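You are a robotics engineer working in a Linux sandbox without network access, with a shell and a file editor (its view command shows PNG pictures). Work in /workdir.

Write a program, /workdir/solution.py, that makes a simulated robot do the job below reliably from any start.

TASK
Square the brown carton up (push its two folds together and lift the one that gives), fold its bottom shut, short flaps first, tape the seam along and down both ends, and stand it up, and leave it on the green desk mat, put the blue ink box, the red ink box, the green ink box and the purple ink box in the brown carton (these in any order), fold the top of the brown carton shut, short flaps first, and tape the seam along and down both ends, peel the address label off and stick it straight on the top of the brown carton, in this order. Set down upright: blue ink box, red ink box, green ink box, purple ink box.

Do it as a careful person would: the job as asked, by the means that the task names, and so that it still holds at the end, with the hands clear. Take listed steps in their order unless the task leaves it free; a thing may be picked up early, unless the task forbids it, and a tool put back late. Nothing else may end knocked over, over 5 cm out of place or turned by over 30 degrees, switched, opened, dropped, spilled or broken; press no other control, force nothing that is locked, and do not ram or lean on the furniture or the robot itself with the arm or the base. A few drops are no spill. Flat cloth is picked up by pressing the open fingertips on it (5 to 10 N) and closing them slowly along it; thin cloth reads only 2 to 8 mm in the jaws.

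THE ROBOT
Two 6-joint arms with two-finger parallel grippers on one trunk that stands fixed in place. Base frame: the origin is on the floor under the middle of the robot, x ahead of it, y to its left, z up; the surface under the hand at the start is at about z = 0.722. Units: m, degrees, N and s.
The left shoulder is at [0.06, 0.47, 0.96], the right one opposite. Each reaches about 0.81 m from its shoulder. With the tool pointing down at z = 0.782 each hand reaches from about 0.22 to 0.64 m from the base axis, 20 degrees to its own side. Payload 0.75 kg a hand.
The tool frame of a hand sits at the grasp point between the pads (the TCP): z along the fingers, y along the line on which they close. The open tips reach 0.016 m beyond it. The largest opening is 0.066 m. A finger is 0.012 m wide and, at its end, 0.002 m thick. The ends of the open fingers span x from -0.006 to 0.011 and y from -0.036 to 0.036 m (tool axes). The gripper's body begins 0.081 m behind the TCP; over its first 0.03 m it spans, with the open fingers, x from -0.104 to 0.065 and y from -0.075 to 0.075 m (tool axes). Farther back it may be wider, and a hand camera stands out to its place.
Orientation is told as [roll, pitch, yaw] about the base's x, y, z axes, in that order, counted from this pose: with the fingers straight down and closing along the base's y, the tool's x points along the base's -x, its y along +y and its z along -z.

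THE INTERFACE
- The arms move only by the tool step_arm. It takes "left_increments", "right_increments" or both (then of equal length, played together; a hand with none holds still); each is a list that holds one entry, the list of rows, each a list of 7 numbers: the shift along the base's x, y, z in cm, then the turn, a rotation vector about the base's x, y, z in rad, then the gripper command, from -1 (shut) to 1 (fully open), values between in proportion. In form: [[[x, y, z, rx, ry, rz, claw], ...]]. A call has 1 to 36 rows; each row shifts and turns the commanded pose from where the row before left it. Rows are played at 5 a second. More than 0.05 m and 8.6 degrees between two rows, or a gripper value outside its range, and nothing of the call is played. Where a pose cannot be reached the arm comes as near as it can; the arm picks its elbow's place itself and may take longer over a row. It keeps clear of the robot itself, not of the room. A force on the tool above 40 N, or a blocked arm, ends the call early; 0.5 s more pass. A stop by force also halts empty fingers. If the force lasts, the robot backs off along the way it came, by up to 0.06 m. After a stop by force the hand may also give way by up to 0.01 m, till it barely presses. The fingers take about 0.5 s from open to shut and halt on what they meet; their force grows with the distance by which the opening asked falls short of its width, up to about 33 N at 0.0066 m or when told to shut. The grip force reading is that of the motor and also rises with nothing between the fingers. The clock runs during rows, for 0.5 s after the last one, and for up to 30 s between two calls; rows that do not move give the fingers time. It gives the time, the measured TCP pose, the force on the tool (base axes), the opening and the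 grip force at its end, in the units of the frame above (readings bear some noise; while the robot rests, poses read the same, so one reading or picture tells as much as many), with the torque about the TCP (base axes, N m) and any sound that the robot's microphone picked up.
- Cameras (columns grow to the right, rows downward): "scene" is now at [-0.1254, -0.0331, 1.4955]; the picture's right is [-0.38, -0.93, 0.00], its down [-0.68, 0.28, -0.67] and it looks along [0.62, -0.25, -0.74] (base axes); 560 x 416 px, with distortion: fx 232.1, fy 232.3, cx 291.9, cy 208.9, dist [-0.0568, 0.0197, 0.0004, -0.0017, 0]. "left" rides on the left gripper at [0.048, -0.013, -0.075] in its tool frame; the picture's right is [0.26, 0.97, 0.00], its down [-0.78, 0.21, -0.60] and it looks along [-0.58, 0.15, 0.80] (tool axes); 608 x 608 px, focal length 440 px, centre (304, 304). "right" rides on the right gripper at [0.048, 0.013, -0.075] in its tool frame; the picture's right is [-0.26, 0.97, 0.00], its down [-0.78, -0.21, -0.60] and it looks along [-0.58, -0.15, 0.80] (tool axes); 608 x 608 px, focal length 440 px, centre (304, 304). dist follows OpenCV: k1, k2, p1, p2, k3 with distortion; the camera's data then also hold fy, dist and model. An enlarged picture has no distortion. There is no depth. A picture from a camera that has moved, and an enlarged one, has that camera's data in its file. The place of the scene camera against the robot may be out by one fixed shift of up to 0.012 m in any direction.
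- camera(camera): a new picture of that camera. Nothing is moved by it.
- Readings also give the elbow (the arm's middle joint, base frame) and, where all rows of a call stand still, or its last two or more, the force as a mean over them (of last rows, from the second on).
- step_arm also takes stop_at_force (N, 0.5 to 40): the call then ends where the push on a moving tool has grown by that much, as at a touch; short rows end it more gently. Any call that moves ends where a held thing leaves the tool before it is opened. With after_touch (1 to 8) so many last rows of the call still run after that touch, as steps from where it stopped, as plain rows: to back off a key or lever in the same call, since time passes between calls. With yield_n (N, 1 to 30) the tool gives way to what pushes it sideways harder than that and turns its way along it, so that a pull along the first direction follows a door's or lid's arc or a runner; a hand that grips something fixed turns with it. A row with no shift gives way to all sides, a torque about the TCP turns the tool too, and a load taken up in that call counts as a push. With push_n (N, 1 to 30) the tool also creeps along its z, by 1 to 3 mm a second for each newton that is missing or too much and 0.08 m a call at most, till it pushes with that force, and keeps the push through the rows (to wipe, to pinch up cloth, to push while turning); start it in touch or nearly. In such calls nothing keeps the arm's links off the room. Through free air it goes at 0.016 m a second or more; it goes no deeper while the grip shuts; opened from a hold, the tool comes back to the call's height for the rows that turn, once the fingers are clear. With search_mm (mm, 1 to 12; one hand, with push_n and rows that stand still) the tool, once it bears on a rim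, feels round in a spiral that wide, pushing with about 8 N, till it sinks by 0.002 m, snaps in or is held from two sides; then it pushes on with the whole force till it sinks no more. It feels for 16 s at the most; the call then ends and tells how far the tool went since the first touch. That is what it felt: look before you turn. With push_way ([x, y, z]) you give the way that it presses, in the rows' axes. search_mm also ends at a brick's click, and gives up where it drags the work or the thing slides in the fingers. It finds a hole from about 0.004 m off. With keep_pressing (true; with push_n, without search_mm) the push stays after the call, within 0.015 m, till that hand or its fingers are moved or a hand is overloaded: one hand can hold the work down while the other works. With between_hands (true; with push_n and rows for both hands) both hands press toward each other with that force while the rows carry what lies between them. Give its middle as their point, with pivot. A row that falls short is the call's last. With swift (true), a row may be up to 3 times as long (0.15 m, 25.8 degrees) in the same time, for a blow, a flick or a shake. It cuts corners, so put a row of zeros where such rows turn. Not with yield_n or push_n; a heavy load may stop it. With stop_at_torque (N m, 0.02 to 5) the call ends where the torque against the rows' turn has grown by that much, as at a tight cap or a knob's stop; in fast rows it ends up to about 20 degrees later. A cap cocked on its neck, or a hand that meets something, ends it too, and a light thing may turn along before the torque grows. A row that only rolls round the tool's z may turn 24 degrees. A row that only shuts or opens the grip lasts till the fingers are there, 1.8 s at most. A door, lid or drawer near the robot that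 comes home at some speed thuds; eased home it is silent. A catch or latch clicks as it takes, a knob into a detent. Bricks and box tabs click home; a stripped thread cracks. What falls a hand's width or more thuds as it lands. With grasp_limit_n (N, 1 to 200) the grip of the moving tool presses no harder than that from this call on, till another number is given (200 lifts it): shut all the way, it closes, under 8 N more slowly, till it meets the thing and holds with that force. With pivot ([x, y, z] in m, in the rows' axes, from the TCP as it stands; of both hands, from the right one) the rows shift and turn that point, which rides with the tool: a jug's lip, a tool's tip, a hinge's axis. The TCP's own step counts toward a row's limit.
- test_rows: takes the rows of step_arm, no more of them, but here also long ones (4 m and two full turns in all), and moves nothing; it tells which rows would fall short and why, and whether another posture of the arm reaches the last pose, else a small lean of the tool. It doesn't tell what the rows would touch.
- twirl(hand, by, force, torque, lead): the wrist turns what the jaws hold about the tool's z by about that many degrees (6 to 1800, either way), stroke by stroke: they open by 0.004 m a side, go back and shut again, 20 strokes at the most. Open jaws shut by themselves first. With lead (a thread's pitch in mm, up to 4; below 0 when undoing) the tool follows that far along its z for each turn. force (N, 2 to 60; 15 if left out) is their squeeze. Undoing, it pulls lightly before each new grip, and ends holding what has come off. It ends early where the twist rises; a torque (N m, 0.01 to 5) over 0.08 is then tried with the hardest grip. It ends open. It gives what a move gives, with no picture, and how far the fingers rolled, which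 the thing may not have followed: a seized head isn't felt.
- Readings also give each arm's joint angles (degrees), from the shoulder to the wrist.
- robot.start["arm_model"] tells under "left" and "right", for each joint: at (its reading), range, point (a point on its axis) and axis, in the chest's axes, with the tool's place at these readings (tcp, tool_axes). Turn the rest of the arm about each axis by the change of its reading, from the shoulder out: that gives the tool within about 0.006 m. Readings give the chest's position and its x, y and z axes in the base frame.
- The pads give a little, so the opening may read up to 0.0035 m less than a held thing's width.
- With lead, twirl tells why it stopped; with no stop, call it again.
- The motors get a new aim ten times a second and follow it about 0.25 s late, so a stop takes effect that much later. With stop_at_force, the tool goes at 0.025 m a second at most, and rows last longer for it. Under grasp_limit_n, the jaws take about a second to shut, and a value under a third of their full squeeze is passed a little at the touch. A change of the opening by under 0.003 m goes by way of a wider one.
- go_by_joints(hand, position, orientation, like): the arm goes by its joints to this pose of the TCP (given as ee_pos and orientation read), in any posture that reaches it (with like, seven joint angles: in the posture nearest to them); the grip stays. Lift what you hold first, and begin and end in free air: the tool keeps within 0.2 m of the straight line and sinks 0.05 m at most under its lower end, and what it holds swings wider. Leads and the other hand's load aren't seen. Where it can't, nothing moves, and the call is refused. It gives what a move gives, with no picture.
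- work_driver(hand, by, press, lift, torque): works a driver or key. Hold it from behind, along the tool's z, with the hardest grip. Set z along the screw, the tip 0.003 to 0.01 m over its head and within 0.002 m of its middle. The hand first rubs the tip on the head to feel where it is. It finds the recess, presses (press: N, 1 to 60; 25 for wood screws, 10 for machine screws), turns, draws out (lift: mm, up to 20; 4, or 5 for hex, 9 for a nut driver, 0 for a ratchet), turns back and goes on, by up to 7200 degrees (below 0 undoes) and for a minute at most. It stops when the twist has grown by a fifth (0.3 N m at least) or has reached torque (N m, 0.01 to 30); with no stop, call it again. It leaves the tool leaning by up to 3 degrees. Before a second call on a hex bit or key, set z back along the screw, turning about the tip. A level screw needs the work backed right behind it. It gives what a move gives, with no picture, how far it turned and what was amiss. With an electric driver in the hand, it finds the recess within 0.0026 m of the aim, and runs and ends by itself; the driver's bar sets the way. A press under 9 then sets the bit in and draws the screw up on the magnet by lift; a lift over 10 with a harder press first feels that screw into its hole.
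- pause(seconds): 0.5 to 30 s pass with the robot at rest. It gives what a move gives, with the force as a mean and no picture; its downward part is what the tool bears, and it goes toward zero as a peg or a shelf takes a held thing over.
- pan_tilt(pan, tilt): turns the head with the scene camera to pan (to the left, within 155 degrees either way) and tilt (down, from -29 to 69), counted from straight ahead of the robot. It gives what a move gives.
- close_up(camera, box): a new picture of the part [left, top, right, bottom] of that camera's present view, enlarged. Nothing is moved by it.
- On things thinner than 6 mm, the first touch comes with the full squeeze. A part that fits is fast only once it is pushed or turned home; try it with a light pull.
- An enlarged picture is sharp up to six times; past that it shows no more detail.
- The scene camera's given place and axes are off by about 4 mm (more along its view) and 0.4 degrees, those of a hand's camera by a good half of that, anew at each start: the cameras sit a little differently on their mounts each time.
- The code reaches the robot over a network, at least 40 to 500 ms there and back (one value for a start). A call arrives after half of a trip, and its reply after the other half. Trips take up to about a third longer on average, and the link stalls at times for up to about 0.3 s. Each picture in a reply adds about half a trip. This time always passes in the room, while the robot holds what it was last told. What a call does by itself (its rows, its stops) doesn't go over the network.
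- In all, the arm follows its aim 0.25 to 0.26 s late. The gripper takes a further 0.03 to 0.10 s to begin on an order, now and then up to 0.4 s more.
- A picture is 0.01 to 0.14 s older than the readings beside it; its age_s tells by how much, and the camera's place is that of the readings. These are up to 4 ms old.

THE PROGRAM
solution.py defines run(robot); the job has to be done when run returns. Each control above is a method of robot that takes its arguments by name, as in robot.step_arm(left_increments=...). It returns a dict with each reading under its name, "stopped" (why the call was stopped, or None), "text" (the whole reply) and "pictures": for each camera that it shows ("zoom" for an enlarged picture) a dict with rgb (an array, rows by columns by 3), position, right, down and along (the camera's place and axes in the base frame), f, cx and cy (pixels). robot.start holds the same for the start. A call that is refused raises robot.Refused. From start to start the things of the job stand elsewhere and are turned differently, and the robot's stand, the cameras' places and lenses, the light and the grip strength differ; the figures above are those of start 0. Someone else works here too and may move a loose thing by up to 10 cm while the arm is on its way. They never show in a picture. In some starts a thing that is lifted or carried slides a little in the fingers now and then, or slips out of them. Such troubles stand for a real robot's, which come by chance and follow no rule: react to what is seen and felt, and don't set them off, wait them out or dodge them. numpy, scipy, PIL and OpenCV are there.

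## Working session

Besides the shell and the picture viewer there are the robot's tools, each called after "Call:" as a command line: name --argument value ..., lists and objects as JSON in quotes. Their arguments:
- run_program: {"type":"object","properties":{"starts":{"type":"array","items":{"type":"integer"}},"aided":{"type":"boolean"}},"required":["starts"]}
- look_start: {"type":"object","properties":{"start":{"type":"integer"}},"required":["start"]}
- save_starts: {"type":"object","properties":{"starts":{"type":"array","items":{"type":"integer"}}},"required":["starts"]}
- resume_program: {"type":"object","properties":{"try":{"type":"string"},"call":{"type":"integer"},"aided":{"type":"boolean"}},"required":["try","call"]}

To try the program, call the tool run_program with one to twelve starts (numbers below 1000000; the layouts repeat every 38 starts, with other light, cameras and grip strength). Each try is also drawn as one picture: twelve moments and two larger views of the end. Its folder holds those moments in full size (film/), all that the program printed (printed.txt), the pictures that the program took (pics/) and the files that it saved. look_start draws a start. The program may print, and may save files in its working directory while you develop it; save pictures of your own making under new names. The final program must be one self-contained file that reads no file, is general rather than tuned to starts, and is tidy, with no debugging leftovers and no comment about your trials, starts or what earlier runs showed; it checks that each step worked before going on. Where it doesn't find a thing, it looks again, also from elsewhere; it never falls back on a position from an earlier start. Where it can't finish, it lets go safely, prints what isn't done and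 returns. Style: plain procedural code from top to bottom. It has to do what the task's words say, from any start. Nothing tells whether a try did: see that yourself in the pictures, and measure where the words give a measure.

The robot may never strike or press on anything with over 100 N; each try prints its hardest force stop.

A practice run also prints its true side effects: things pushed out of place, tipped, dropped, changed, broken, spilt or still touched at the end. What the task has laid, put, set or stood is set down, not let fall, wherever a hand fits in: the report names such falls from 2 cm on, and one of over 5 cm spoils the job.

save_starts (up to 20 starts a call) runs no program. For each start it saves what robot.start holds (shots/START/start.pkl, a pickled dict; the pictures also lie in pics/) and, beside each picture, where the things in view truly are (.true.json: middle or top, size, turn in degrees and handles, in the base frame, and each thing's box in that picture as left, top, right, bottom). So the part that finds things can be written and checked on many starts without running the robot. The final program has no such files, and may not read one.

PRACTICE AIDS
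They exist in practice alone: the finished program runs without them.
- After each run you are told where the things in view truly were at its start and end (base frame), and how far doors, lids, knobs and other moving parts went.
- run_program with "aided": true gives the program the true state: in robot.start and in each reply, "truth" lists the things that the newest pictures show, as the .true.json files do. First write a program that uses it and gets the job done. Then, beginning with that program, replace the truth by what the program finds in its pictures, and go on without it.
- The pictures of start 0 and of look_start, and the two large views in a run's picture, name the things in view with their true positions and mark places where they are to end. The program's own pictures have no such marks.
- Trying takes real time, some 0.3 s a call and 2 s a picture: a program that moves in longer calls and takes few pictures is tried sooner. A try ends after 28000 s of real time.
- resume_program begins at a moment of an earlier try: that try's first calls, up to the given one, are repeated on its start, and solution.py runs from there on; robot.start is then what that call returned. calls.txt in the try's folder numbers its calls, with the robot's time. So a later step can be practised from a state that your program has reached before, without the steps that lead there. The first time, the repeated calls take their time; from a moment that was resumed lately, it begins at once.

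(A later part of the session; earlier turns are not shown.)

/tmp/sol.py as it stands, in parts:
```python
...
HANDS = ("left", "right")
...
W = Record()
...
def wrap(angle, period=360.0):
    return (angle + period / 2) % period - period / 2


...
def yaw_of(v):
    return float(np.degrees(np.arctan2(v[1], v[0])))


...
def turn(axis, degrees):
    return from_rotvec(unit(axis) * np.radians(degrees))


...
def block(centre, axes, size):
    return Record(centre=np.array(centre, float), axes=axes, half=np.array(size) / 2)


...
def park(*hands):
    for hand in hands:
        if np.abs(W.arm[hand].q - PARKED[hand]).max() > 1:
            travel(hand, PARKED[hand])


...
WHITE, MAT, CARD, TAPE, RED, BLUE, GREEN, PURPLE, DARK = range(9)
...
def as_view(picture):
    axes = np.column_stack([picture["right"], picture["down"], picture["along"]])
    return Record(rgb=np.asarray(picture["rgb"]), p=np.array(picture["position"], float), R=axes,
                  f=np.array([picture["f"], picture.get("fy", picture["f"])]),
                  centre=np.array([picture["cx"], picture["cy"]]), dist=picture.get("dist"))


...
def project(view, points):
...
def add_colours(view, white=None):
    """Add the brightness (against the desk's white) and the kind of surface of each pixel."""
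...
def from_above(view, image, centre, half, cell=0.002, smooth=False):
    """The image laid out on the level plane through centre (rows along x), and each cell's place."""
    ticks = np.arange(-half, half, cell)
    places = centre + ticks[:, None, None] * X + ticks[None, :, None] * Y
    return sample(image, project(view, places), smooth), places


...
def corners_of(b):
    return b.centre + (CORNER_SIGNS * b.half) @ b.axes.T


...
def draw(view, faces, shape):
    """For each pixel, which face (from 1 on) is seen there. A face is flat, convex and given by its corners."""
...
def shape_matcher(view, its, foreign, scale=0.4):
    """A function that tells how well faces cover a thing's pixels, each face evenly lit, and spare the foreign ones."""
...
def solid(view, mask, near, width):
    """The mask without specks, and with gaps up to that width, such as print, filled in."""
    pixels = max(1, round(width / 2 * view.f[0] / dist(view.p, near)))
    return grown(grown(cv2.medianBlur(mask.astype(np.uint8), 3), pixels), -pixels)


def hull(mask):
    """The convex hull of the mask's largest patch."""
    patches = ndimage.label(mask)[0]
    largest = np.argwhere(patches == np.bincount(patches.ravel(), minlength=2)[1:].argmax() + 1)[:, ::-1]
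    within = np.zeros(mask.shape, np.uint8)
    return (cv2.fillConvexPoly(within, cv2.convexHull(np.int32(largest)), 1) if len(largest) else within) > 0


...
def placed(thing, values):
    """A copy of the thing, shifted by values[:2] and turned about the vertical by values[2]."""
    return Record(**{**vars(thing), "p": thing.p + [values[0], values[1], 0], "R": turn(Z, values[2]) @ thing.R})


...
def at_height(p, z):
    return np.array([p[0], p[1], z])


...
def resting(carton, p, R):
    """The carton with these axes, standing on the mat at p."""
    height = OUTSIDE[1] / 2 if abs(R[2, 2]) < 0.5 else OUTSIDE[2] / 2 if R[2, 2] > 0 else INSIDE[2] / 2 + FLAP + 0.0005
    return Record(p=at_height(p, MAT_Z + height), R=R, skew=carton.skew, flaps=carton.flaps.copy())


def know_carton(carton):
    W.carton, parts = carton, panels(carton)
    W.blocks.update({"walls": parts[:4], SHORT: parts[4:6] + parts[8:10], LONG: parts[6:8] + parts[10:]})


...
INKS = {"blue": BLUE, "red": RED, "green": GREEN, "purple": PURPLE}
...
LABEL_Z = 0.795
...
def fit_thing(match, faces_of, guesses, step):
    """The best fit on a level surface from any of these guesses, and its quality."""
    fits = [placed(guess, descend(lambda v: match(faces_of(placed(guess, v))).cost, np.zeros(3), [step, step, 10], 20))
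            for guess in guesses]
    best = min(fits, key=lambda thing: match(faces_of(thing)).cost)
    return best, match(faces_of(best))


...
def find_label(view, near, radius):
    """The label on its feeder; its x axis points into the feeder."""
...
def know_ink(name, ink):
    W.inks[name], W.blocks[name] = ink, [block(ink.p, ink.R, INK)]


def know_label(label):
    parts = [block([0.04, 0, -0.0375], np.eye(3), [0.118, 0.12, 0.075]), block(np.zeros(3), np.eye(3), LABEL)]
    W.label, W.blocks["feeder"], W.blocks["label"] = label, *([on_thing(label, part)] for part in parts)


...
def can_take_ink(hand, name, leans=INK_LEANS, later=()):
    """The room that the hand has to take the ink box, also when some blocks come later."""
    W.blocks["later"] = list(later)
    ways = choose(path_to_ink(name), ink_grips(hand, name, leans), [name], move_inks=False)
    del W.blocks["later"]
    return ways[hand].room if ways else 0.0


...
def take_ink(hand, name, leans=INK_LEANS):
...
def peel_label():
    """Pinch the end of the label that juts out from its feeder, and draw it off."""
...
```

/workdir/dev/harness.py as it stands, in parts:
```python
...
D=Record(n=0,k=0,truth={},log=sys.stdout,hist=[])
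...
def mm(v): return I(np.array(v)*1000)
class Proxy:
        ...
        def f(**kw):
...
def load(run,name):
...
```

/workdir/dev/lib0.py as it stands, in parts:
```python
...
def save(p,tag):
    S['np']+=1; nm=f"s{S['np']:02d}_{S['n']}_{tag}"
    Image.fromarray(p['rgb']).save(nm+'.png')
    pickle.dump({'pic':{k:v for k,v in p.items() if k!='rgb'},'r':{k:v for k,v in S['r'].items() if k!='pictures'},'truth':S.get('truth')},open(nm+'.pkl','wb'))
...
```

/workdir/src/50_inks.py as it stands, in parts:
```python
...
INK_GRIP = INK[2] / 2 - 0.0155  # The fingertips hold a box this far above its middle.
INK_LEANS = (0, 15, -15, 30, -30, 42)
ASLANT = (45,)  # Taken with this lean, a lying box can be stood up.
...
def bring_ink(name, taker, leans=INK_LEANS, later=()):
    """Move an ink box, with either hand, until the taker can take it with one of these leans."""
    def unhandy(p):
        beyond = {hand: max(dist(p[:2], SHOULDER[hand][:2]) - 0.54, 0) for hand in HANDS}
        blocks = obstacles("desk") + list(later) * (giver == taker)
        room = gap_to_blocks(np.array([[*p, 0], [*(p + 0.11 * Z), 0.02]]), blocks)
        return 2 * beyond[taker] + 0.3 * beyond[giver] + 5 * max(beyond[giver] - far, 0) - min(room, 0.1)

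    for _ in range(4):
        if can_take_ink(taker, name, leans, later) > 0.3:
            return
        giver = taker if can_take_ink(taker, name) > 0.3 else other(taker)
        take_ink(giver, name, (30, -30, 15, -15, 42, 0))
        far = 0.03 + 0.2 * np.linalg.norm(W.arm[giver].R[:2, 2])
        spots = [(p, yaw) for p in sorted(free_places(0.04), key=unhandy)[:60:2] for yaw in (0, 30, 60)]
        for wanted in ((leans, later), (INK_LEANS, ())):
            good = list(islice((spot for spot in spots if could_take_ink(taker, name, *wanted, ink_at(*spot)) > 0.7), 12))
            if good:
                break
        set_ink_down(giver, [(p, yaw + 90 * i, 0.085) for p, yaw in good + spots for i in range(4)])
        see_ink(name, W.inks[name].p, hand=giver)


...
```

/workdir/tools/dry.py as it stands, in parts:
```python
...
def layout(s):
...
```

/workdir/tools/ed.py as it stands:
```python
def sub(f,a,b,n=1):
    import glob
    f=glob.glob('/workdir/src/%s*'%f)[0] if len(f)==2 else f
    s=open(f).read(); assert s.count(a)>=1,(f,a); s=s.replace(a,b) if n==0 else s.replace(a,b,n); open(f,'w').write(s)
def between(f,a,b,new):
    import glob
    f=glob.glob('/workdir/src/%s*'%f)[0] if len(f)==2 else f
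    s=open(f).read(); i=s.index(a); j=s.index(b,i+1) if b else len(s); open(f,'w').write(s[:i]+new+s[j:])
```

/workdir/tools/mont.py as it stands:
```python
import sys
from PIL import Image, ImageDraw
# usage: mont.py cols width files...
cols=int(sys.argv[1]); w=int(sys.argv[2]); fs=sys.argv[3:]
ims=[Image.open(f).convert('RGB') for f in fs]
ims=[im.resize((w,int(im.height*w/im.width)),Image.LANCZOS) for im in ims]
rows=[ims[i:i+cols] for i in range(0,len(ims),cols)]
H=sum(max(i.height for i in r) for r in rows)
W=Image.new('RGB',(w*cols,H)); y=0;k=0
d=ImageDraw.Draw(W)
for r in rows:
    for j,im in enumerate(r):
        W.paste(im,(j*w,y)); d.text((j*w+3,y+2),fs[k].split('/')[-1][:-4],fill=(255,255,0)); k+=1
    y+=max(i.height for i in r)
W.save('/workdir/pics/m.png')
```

View /workdir/pics/m.png

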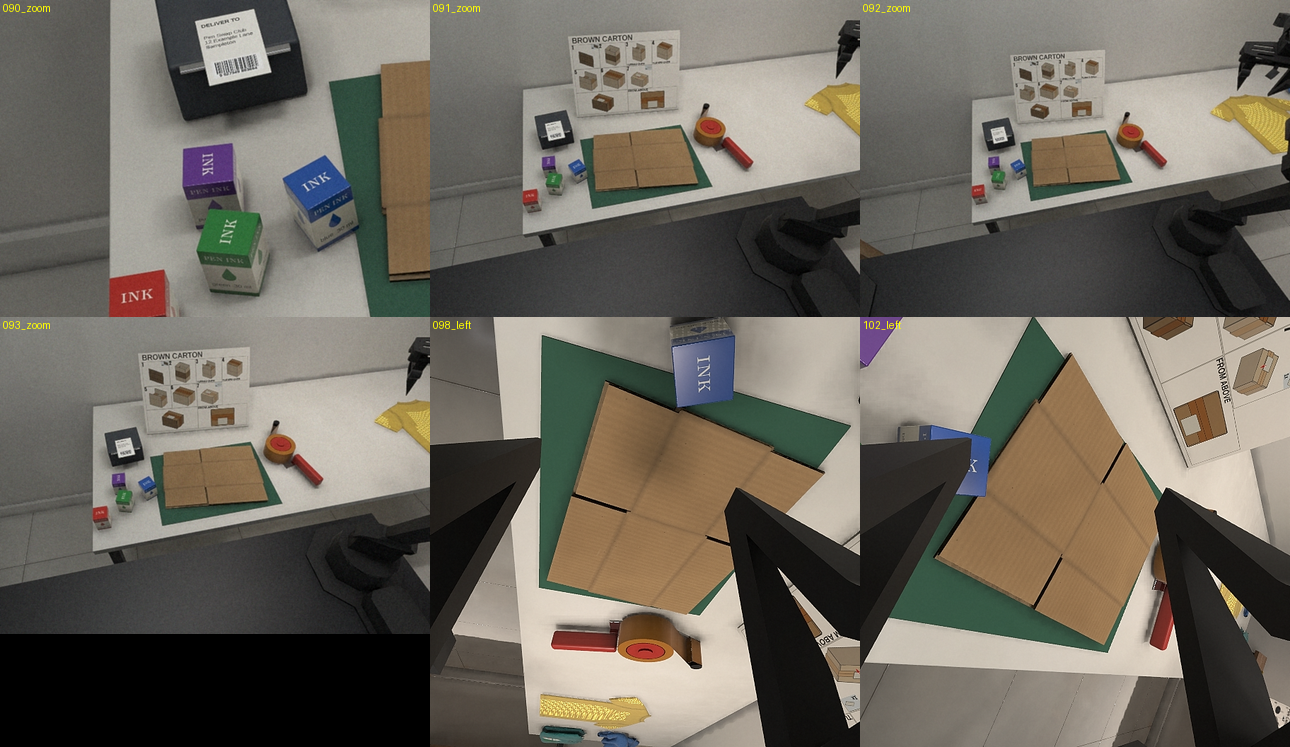

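```bash
cd /workdir; cat > tools/raw.py <<'EOF'
"views from a run's own pictures"
import sys,json; sys.path.insert(0,'/workdir/dev')
import harness as H
from harness import *
def raw(f,white=None):
    d=json.load(open(f[:-3]+'json')); d['rgb']=np.array(Image.open(f).convert('RGB')); return add_colours(as_view(d),white)
def pics(run,cam): return sorted(glob.glob(f'{run}/pics/*_{cam}.png'),key=num)
def num(f): return int(f.split('/')[-1].split('_')[0])
def whites(run): return dict(zoom=raw(pics(run,'zoom')[0]).white,**{h:np.median([raw(f).white for f in pics(run,h)[1:9]],0) for h in HANDS})
EOF
PYTHONPATH=tools python3 - <<'EOF'
from raw import *
run='runs/075_start258'; w=whites(run); near=np.array([.47,-.24,.722]); out=[]
for n in ('091','092','093','090'):
    view=raw(f'{run}/pics/{n}_zoom.png',w['zoom']); radius=.55
    paper = solid(view, (view.kind == WHITE) & (view.light > 0.7), near, 0.016)
    papers, places = from_above(view, paper.astype(np.float32), at_height(near, LABEL_Z), radius, 0.003)
    darks = from_above(view, (view.kind == DARK).astype(np.float32), at_height(near, LABEL_Z), radius, 0.003)[0]
    beside = np.minimum(*(np.roll(cv2.blur(darks, (7, 17)), way, axis=1) for way in (-14, 14)))
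    score = cv2.blur(papers, (15, 25)) * beside
    guess = Record(p=places.reshape(-1, 3)[score.argmax()], R=np.eye(3))
    body = draw(view, [corners_of(block(guess.p + [0.04, 0, -0.04], np.eye(3), [0.15, 0.15, 0.08]))], paper.shape)
    within = hull((body > 0) & (view.kind == DARK) & (view.light < 0.42))
    label, q = fit_thing(shape_matcher(view, paper & within, ~paper, 1.0), label_faces, [guess], 0.006)
    u,v=project(view,np.array([.612,.042,.795])).astype(int)
    print(n,score.max(),beside.ravel()[score.argmax()],guess.p,label.p,q.seen,view.hue[v-8,u+16],view.light[v-8,u+16],view.light[v-4:v+2,u+4])
    pal=np.uint8([(255,255,255),(0,100,80),(160,120,80),(255,150,0),(255,0,0),(0,0,255),(0,255,0),(160,0,200),(0,0,0)])
    r=40 if n!='090' else 60; s=np.s_[max(v-r,0):v+r,u-r:u+r]
    out.append(np.vstack([cv2.resize(x[s],(240,240),interpolation=0) for x in (view.rgb,pal[view.kind],np.dstack([paper*255,within*255,paper*0]).astype(np.uint8))]))
Image.fromarray(np.hstack(out)).save('pics/l.png')
EOF
P=runs/075_start256/pics; python3 tools/mont.py 4 380 $P/598_zoom.png $P/599_right.png $P/820_zoom.png $P/821_right.png $P/1330_zoom.png $P/1331_right.png $P/1644_zoom.png $P/1645_right.png
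```

```text
Traceback (most recent call last):
  File "<stdin>", line 1, in <module>
  File "/workdir/tools/raw.py", line 3, in <module>
    import harness as H
  File "/workdir/dev/harness.py", line 3, in <module>
    for _f in sorted(glob.glob('/workdir/src/*.py')): exec(compile(open(_f).read(),_f,'exec'))
                                                      ~~~~^^^^^^^^^^^^^^^^^^^^^^^^^^^^^^^^^^^^
  File "/workdir/src/10_kin.py", line 7, in <module>
    import cv2
ModuleNotFoundError: No module named 'cv2'
```

View /workdir/pics/l.png

```text
The path /workdir/pics/l.png does not exist. Please provide a valid path.
```

View /workdir/pics/m.png

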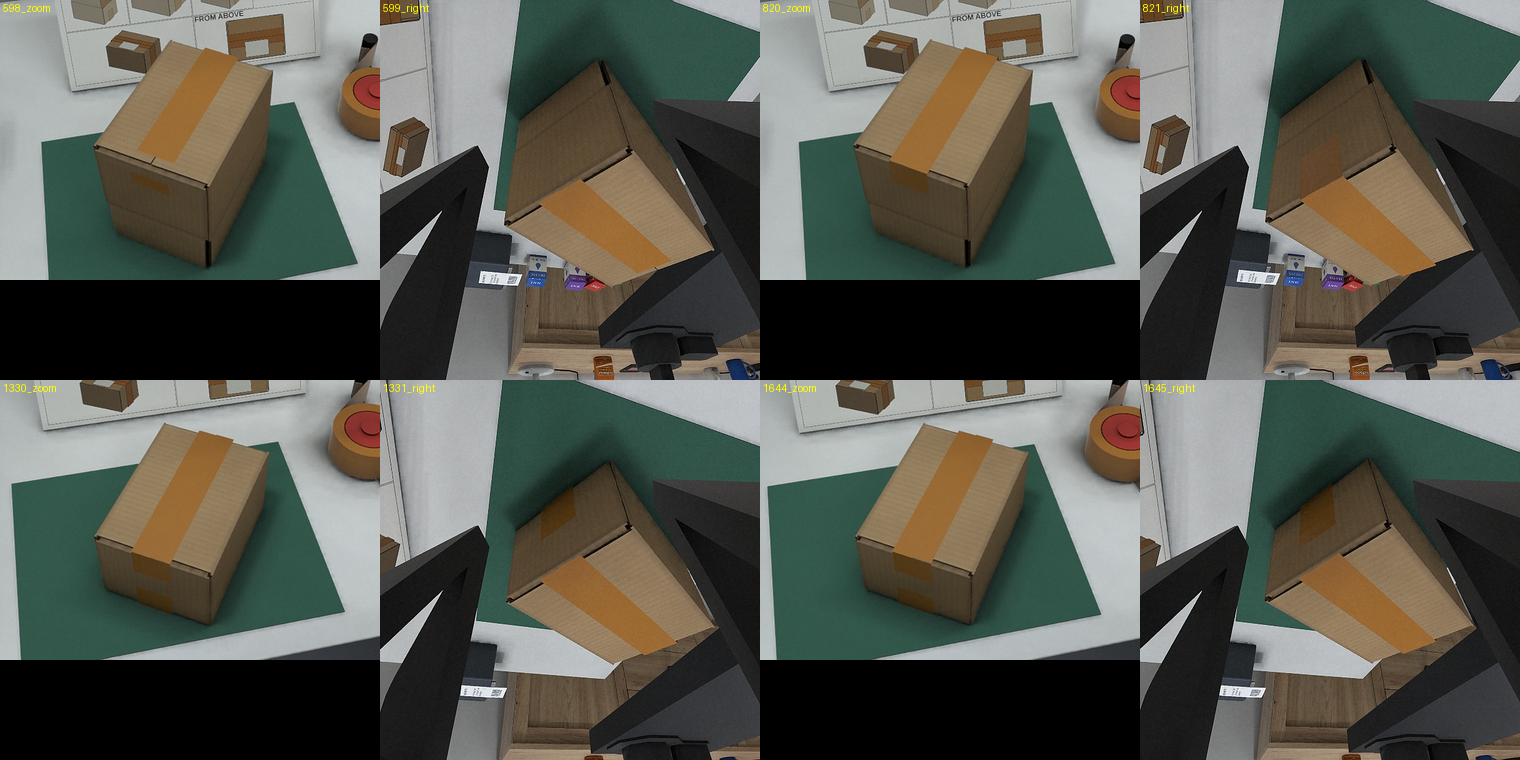

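```bash
cd /workdir; cat > /tmp/l.py <<'EOF'
import sys; sys.path.insert(0,'/workdir/tools')
from raw import *
run='runs/075_start258'; w=whites(run); near=np.array([.47,-.24,.722]); out=[]
for n in ('091','092','093','090'):
    view=raw(f'{run}/pics/{n}_zoom.png',w['zoom']); radius=.55
    paper = solid(view, (view.kind == WHITE) & (view.light > 0.7), near, 0.016)
    papers, places = from_above(view, paper.astype(np.float32), at_height(near, LABEL_Z), radius, 0.003)
    darks = from_above(view, (view.kind == DARK).astype(np.float32), at_height(near, LABEL_Z), radius, 0.003)[0]
    beside = np.minimum(*(np.roll(cv2.blur(darks, (7, 17)), way, axis=1) for way in (-14, 14)))
    score = cv2.blur(papers, (15, 25)) * beside
    guess = Record(p=places.reshape(-1, 3)[score.argmax()], R=np.eye(3))
    body = draw(view, [corners_of(block(guess.p + [0.04, 0, -0.04], np.eye(3), [0.15, 0.15, 0.08]))], paper.shape)
    within = hull((body > 0) & (view.kind == DARK) & (view.light < 0.42))
    label, q = fit_thing(shape_matcher(view, paper & within, ~paper, 1.0), label_faces, [guess], 0.006)
    u,v=project(view,np.array([.612,.042,.795])).astype(int)
    print(n,score.max(),beside.ravel()[score.argmax()],guess.p,label.p,q.seen,view.hue[v-8,u+16],view.light[v-8,u+16],view.light[v-4:v+2,u+4])
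    pal=np.uint8([(255,255,255),(0,100,80),(160,120,80),(255,150,0),(255,0,0),(0,0,255),(0,255,0),(160,0,200),(0,0,0)])
    r=40 if n!='090' else 60; s=np.s_[max(v-r,0):v+r,u-r:u+r]
    out.append(np.vstack([cv2.resize(x[s],(200,200),interpolation=0) for x in (view.rgb,pal[view.kind],np.dstack([paper*255,within*255,paper*0]).astype(np.uint8))]))
Image.fromarray(np.hstack(out)).save('pics/l.png')
EOF
python3 /tmp/l.py; ls runs/075_start255/pics | grep png | sort -n | tail -n 42 | sed 's/.png//; s/_zoom/z/; s/_right/R/; s/_left/L/' | tr '\n' ' '; echo; awk '$3=="s" && $2>1030 && $2<1200 {printf "%s:%s:%s ",$1,$2,substr($4,1,2)}' runs/075_start256/calls.txt; grep -h "bear\|aside" runs/072_start1{14,20,27}/log.txt | cut -d' ' -f2- | tr '\n' '|' | cut -c1-1500
P=runs/075_start256/pics; python3 tools/mont.py 4 380 $P/555_zoom.png $P/629_zoom.png $P/704_zoom.png $P/777_zoom.png $P/1288_zoom.png $P/1354_zoom.png $P/1412_zoom.png $P/1664_zoom.png
```

```text
091 0.91710925 0.9579832 [0.646 0.137 0.795] [0.772 0.122 0.795] 0.0 [-0.029  0.05 ] 0.36581853 [1.082 1.051 1.044 1.068 1.084 1.09 ]
092 0.9464874 0.9831933 [0.673 0.137 0.795] [0.791 0.104 0.795] 0.0 [-0.004  0.003] 0.8280991 [1.058 1.082 1.082 1.087 1.09  1.088]
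093 0.944 1.0 [0.661 0.137 0.795] [0.783 0.111 0.795] 0.0 [-0.027  0.059] 0.35212764 [1.084 1.056 1.049 1.075 1.088 1.097]
090 0.9546667 1.0 [0.649 0.137 0.795] [0.769 0.138 0.795] 0.0 [-0.023  0.011] 1.0781466 [1.083 1.084 1.087 1.09  1.088 1.084]
660L 674L 678R 686z 694R 699L 719L 724R 731z 741R 744L 761L 768R 775z 783R 785z 786z 789z 820z 825z 918z 923z 924z 926z 934z 946z 984z 987z 988z 989R 991z 992z 993z 997z 1001z 1012z 1016z 1023z 1024z 1080z 1081z 1082z 
539:1031.8:st 540:1033.7:st 541:1033.8:cl 542:1035.3:cl 543:1035.5:ca 544:1036.4:st 545:1038.1:st 546:1043.6:st 547:1043.7:cl 548:1045.4:cl 549:1046.0:cl 550:1046.9:cl 551:1047.8:cl 552:1048.7:cl 553:1056.2:st 554:1056.3:cl 555:1058.7:st 556:1059.8:st 557:1062.6:st 558:1067.5:st 559:1067.6:cl 560:1069.0:st 561:1070.0:st 562:1071.0:st 563:1072.0:st 564:1073.1:st 565:1074.9:st 566:1077.7:st 567:1081.8:st 568:1083.2:st 569:1091.5:st 570:1094.3:st 571:1095.2:go 572:1095.3:cl 573:1098.7:st 574:1099.7:st 575:1101.9:st 576:1103.1:st 577:1104.5:st 578:1105.8:st 579:1108.6:st 580:1111.6:st 581:1113.3:st 582:1114.7:st 583:1116.3:st 584:1118.0:st 585:1119.0:st 586:1120.4:st 587:1127.1:st 588:1128.3:st 589:1136.2:st 590:1140.8:st 591:1146.1:st 592:1147.9:st 593:1149.8:st 594:1151.8:st 595:1153.4:st 596:1154.8:st 597:1156.3:st 598:1158.5:st 599:1159.5:st 600:1161.2:st 601:1162.2:st 602:1163.4:st 603:1168.8:st 604:1177.3:st 605:1181.7:st 606:1187.6:st 607:1189.4:st 608:1191.0:st 609:1191.2:cl 610:1199.4:st bear 0 0 0|orange aside -1 q 0.64|bear -3 2 0|bear 0 0 0|bear 0 0 0|bear 0 0 0|bear 0 0 0|bear 5 -3 0|bear 0 0 0|orange aside -2 q 0.57|bear -3 2 0|bear 0 0 0|bear 0 0 0|bear 0 0 0|bear 0 0 0|bear 3 -2 0|bear 0 0 -4|bear 0 0 -3|bear 0 0 0|bear 0 0 -4|bear 0 0 -4|bear 0 0 -4|bear 0 0 -3|bear 0 0 -3|bear 0 0 -4|bear 0 0 -4|bear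 0 0 -3|bear 0 0 0|orange aside -10 q 0.80|bear -4 2 0|bear 0 0 0|bear 0 0 0|bear 0 0 0|bear 0 0 0|bear 3 -2 0|bear 0 0 -3|orange aside -3 q 0.61|bear -6 4 0|bear 0 0 0|bear 0 0 0|bear 0 0 0|bear 0 0 0|bear 0 0 0|bear 0 0 0|bear 0 0 0|bear 0 0 -3|bear 0 0 0|bear 0 0 0|bear 0 0 -3|bear 0 0 0|bear 0 0 -3|bear 0 0 0|bear 0 0 0|bear 0 0 0|bear 0 0 0|orange aside -2 q 0.48|bear -4 2 0|bear 0 0 0|bear 0 0 0|bear 0 0 0|bear 0 0 0|bear 0 0 0|bear 0 0 0|orange aside -6 q 0.71|bear -3 2 0|bear 0 0 0|bear 0 0 0|bear 0 0 0|bear 0 0 0|bear 0 0 0|bear 0 0 -4|bear 0 0 -4|bear 0 0 -4|bear 0 0 -4|bear 0 0 -4|bear 0 0 -4|bear 0 0 -4|bear 0 0 -5|bear 0 0 -3|bear 0 0 -5|bear 0 0 -5|
```

View /workdir/pics/l.png

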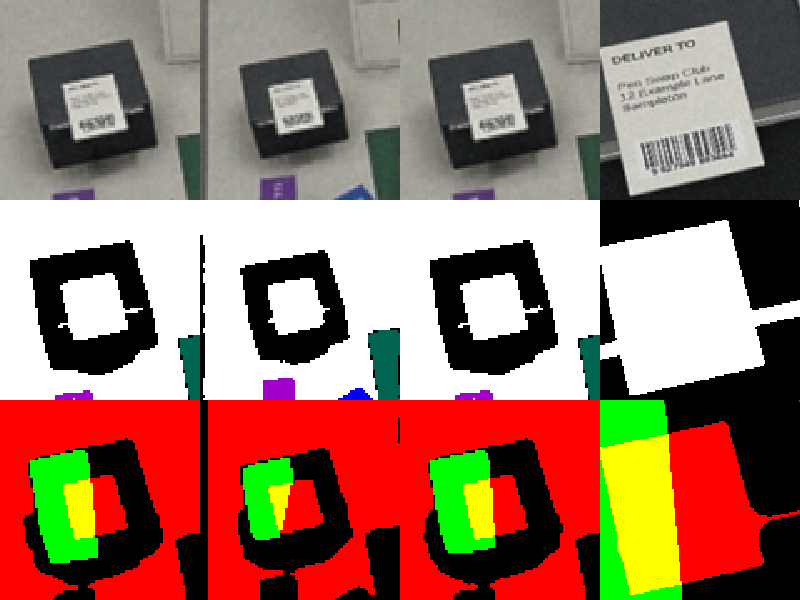

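View /workdir/pics/m.png

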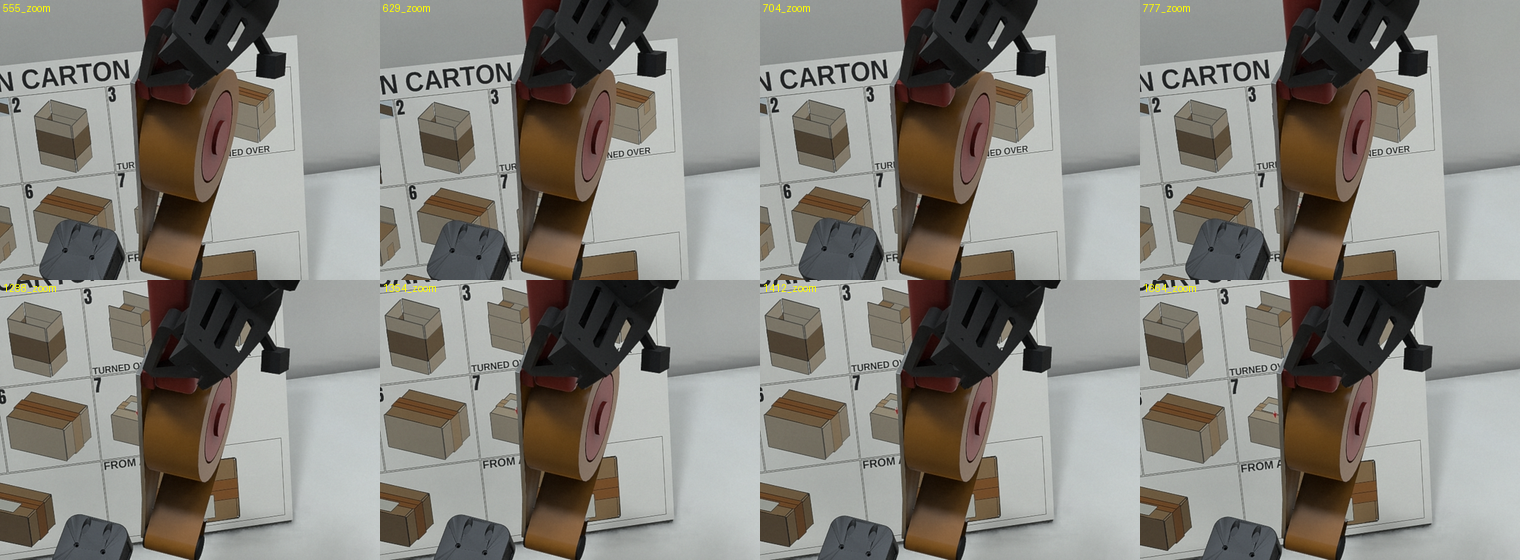

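```bash
cd /workdir; grep -h "roller" runs/072_start114/log.txt | head -9; for d in runs/07[12]*; do echo -n "${d##*t}: "; grep -h "roller" $d/log.txt | sed -n '1p;2p;9p' | awk '{printf "%s,%s t%s %s %s %s | ", $2,$4,$6,$11,$12,$14}'; echo; done
```

```text
   roller -10 -5 -70 tilt 0 grip -52 -18 -21 b49 tw6 gap 22.9/33N
   roller -10 -2 -17 tilt 1 grip -52 -18 -21 b49 tw6 gap 23.1/33N
   roller 15 -10 14 tilt 1 grip -52 -18 -21 b49 tw-0 gap 21.6/32N
   roller 31 -6 13 tilt 1 grip -52 -17 -21 b47 tw-0 gap 21.6/32N
   roller 46 -5 13 tilt 1 grip -53 -17 -21 b47 tw-1 gap 21.6/32N
   roller 54 -1 14 tilt 0 grip -53 -18 -21 b47 tw-1 gap 21.6/33N
   roller 198 -2 11 tilt 57 grip -54 -17 -20 b46 tw4 gap 22.7/33N
   roller 225 0 -27 tilt 48 grip -54 -17 -21 b44 tw-8 gap 23.5/33N
   roller 225 1 -65 tilt 47 grip -54 -15 -21 b44 tw-8 gap 23.5/33N
105: -9,-63 t-1 b52 tw5 23.1/28N | -8,-4 t-1 b53 tw5 22.8/27N | 225,-66 t48 b52 tw-7 23.5/27N | 
63: 
79: -10,-67 t-1 b51 tw5 22.9/33N | -10,-8 t0 b50 tw5 22.9/33N | 223,-66 t47 b46 tw-8 23.3/33N | 
81: -8,-61 t0 b49 tw6 23.4/22N | -10,-4 t2 b49 tw8 24.2/22N | 228,-70 t44 b42 tw-11 25.2/22N | 
84: -7,-63 t-1 b49 tw5 23.1/26N | -8,-6 t0 b49 tw6 23.5/26N | 224,-69 t48 b46 tw-8 24.0/27N | 
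87: -11,-65 t0 b49 tw6 23.0/33N | -9,-13 t0 b49 tw6 23.0/33N | 224,-64 t48 b45 tw-7 23.5/34N | 
88: -6,-63 t0 b48 tw6 23.2/23N | -9,-7 t3 b48 tw9 24.1/23N | 234,-68 t43 b36 tw-14 25.8/23N | 
94: -8,-65 t0 b49 tw6 23.2/29N | -8,-12 t0 b49 tw6 23.2/29N | 226,-69 t47 b44 tw-9 23.9/29N | 
95: -11,-65 t4 b48 tw9 24.5/23N | -9,-6 t4 b47 tw10 25.0/23N | 231,-70 t44 b40 tw-11 24.5/23N | 
97: 
114: -10,-70 t0 b49 tw6 22.9/33N | -10,-17 t1 b49 tw6 23.1/33N | 225,-65 t47 b44 tw-8 23.5/33N | 
115: -10,-64 t1 b49 tw6 23.2/28N | -11,-6 t1 b49 tw6 23.4/28N | 223,-66 t48 b47 tw-7 23.4/28N | 
118: -9,-66 t0 b49 tw6 22.8/32N | -9,-5 t1 b49 tw6 22.8/33N | 224,-63 t49 b46 tw-7 23.4/33N | 
120: -10,-67 t0 b50 tw6 22.9/31N | -9,-9 t1 b51 tw6 22.9/31N | 225,-66 t48 b46 tw-7 23.5/30N | 
121: -8,-61 t0 b50 tw6 23.1/21N | -9,-7 t1 b49 tw7 24.1/21N | 229,-70 t44 b41 tw-12 25.5/21N | 
123: -8,-69 t0 b49 tw5 23.0/33N | -7,-13 t0 b49 tw5 23.0/33N | 225,-66 t48 b46 tw-8 23.5/32N | 
124: -7,-65 t0 b49 tw6 23.0/30N | -7,-13 t0 b49 tw6 23.0/30N | 226,-67 t47 b45 tw-8 24.0/30N | 
127: -8,-62 t6 b49 tw6 23.0/33N | -9,-9 t6 b49 tw6 23.0/33N | 226,-66 t47 b46 tw-9 24.1/32N | 
128: -14,-67 t1 b50 tw7 23.4/21N | -12,-11 t2 b49 tw8 24.3/21N | 225,-71 t44 b42 tw-12 25.4/21N | 
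129: -10,-71 t5 b51 tw5 22.7/31N | -10,-17 t6 b51 tw5 22.7/31N | 224,-71 t47 b46 tw-8 23.5/31N | 
130: -12,-60 t6 b50 tw6 22.8/31N | -13,-6 t7 b50 tw6 22.8/31N | 220,-64 t48 b49 tw-7 23.2/31N | 
131: -11,-66 t0 b49 tw6 23.0/31N | -11,-5 t1 b48 tw6 23.0/31N | 223,-65 t48 b45 tw-8 23.4/31N | 
```

```bash
cd /workdir; cat > /tmp/e.py <<'EOF'
import sys; sys.path.insert(0,'/workdir/tools')
from ed import *
sub('40','''    score = cv2.blur(papers, (15, 25)) * beside
    if score.max() < 0.4:''','''    behind = np.roll(cv2.blur(darks, (15, 7)), -22, axis=0)
    score = cv2.blur(papers, (15, 25)) * beside * behind
    if score.max() < 0.3:''')
sub('50','INK_LEANS = (0, 15, -15, 30, -30, 42)','INK_LEANS = (0, 15, -15, 30, -30, 42, -42, -52, -62)')
sub('50','take_ink(giver, name, (30, -30, 15, -15, 42, 0))','take_ink(giver, name, (30, -30, 15, -15, 42, 0, -42, -52, -62))')
EOF
python3 /tmp/e.py; cat > /tmp/l.py <<'EOF'
import sys; sys.path.insert(0,'/workdir/tools')
from raw import *
for run in sorted(glob.glob('runs/07[125]*')):
    s=int(run.split('start')[1])%38; T={}
    for f in glob.glob(f'/workdir/shots/{s}/pics/*.true.json'):
        t=json.load(open(f)); T.update({x['name']:x for x in (t if isinstance(t,list) else t['things'])})
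    w=raw(pics(run,'zoom')[0]).white; f=pics(run,'zoom')[1]
    l=find_label(raw(f,w),np.array(T['green desk mat']['top']),.55); t=T['address label']
    print(run.split('start')[1],l and (mm((l.p-t['centre'])[:2])+' y%d'%wrap(yaw_of(l.R[:,0])-t['yaw']-90)),end=' | ')
EOF
python3 /tmp/l.py & cat > /tmp/p.py <<'EOF'
import sys; sys.path.insert(0,'/workdir/tools')
from dry import *
D.log=sys.stdout; layout(25)
know_carton(resting(Record(skew=90.,flaps=np.full((2,4),90.)),np.array([.439,-.106,0]),turn(Z,-31)))
for n in INKS: del W.inks[n],W.blocks[n]
l0=W.label
for dy in (-4,0,4):
    know_label(placed(l0,[.005,0,dy]))
    try: H.peel_label()
    except Stuck as e: print(e)
    W.arm['left'].load=None; park('left')
layout(36); g=W.inks['green']
for d in (0,.005,.01,.02):
    know_ink('green',placed(g,[d,0,0])); print(d,[[round(can_take_ink(h,'green',(l,)),1) for l in (30,-30,42,-42,-52,-62)] for h in HANDS])
EOF
python3 /tmp/p.py; wait
```

```text
0 choose peel_label l(72,90,0) r1.00 0s
6 choose peel_label l(72,90,0) r1.00 0s
12 choose peel_label l(72,90,0) r1.00 0s
0 [[0.0, 0.0, 0.0, 0.0, 0.0, 0.0], [0.0, 0.0, 0.9, 0.9, 1.0, 0.0]]
0.005 [[0.0, 0.0, 0.0, 0.0, 0.0, 0.0], [0.0, 0.0, 0.7, 0.7, 1.0, 0.0]]
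0.01 [[0.0, 0.0, 0.0, 0.0, 0.0, 0.0], [0.0, 0.0, 0.6, 0.6, 0.8, 0.0]]
0.02 [[0.0, 0.0, 0.0, 0.0, 0.0, 0.0], [0.0, 0.0, 0.2, 0.2, 0.6, 0.0]]
105 2 8 y0 | 63 6 -11 y0 | 79 -6 1 y0 | 81 -2 0 y0 | 84 3 1 y0 | 87 9 -3 y0 | 88 7 0 y0 | 94 -5 -7 y0 | 95 -3 1 y0 | 97 -8 -2 y0 | 114 2 -7 y0 | 115 5 -8 y0 | 118 10 -7 y0 | 120 12 7 y0 | 121 -7 -16 y0 | 123 6 0 y-1 | 124 -14 -2 y-1 | 127 8 -7 y0 | 128 -1 2 y0 | 129 5 -5 y0 | 130 2 -10 y0 | 131 3 -5 y0 | 253 -8 -8 y0 | 254 3 -6 y0 | 255 -9 1 y0 | 256 7 7 y0 | 257 -12 7 y0 | 258 -5 9 y0 | 259 5 0 y0 | 260 -2 -2 y0 | 261 3 -1 y-1 | 262 -8 2 y-1 | 263 -2 14 y0 | 264 9 -6 y0 | 
```

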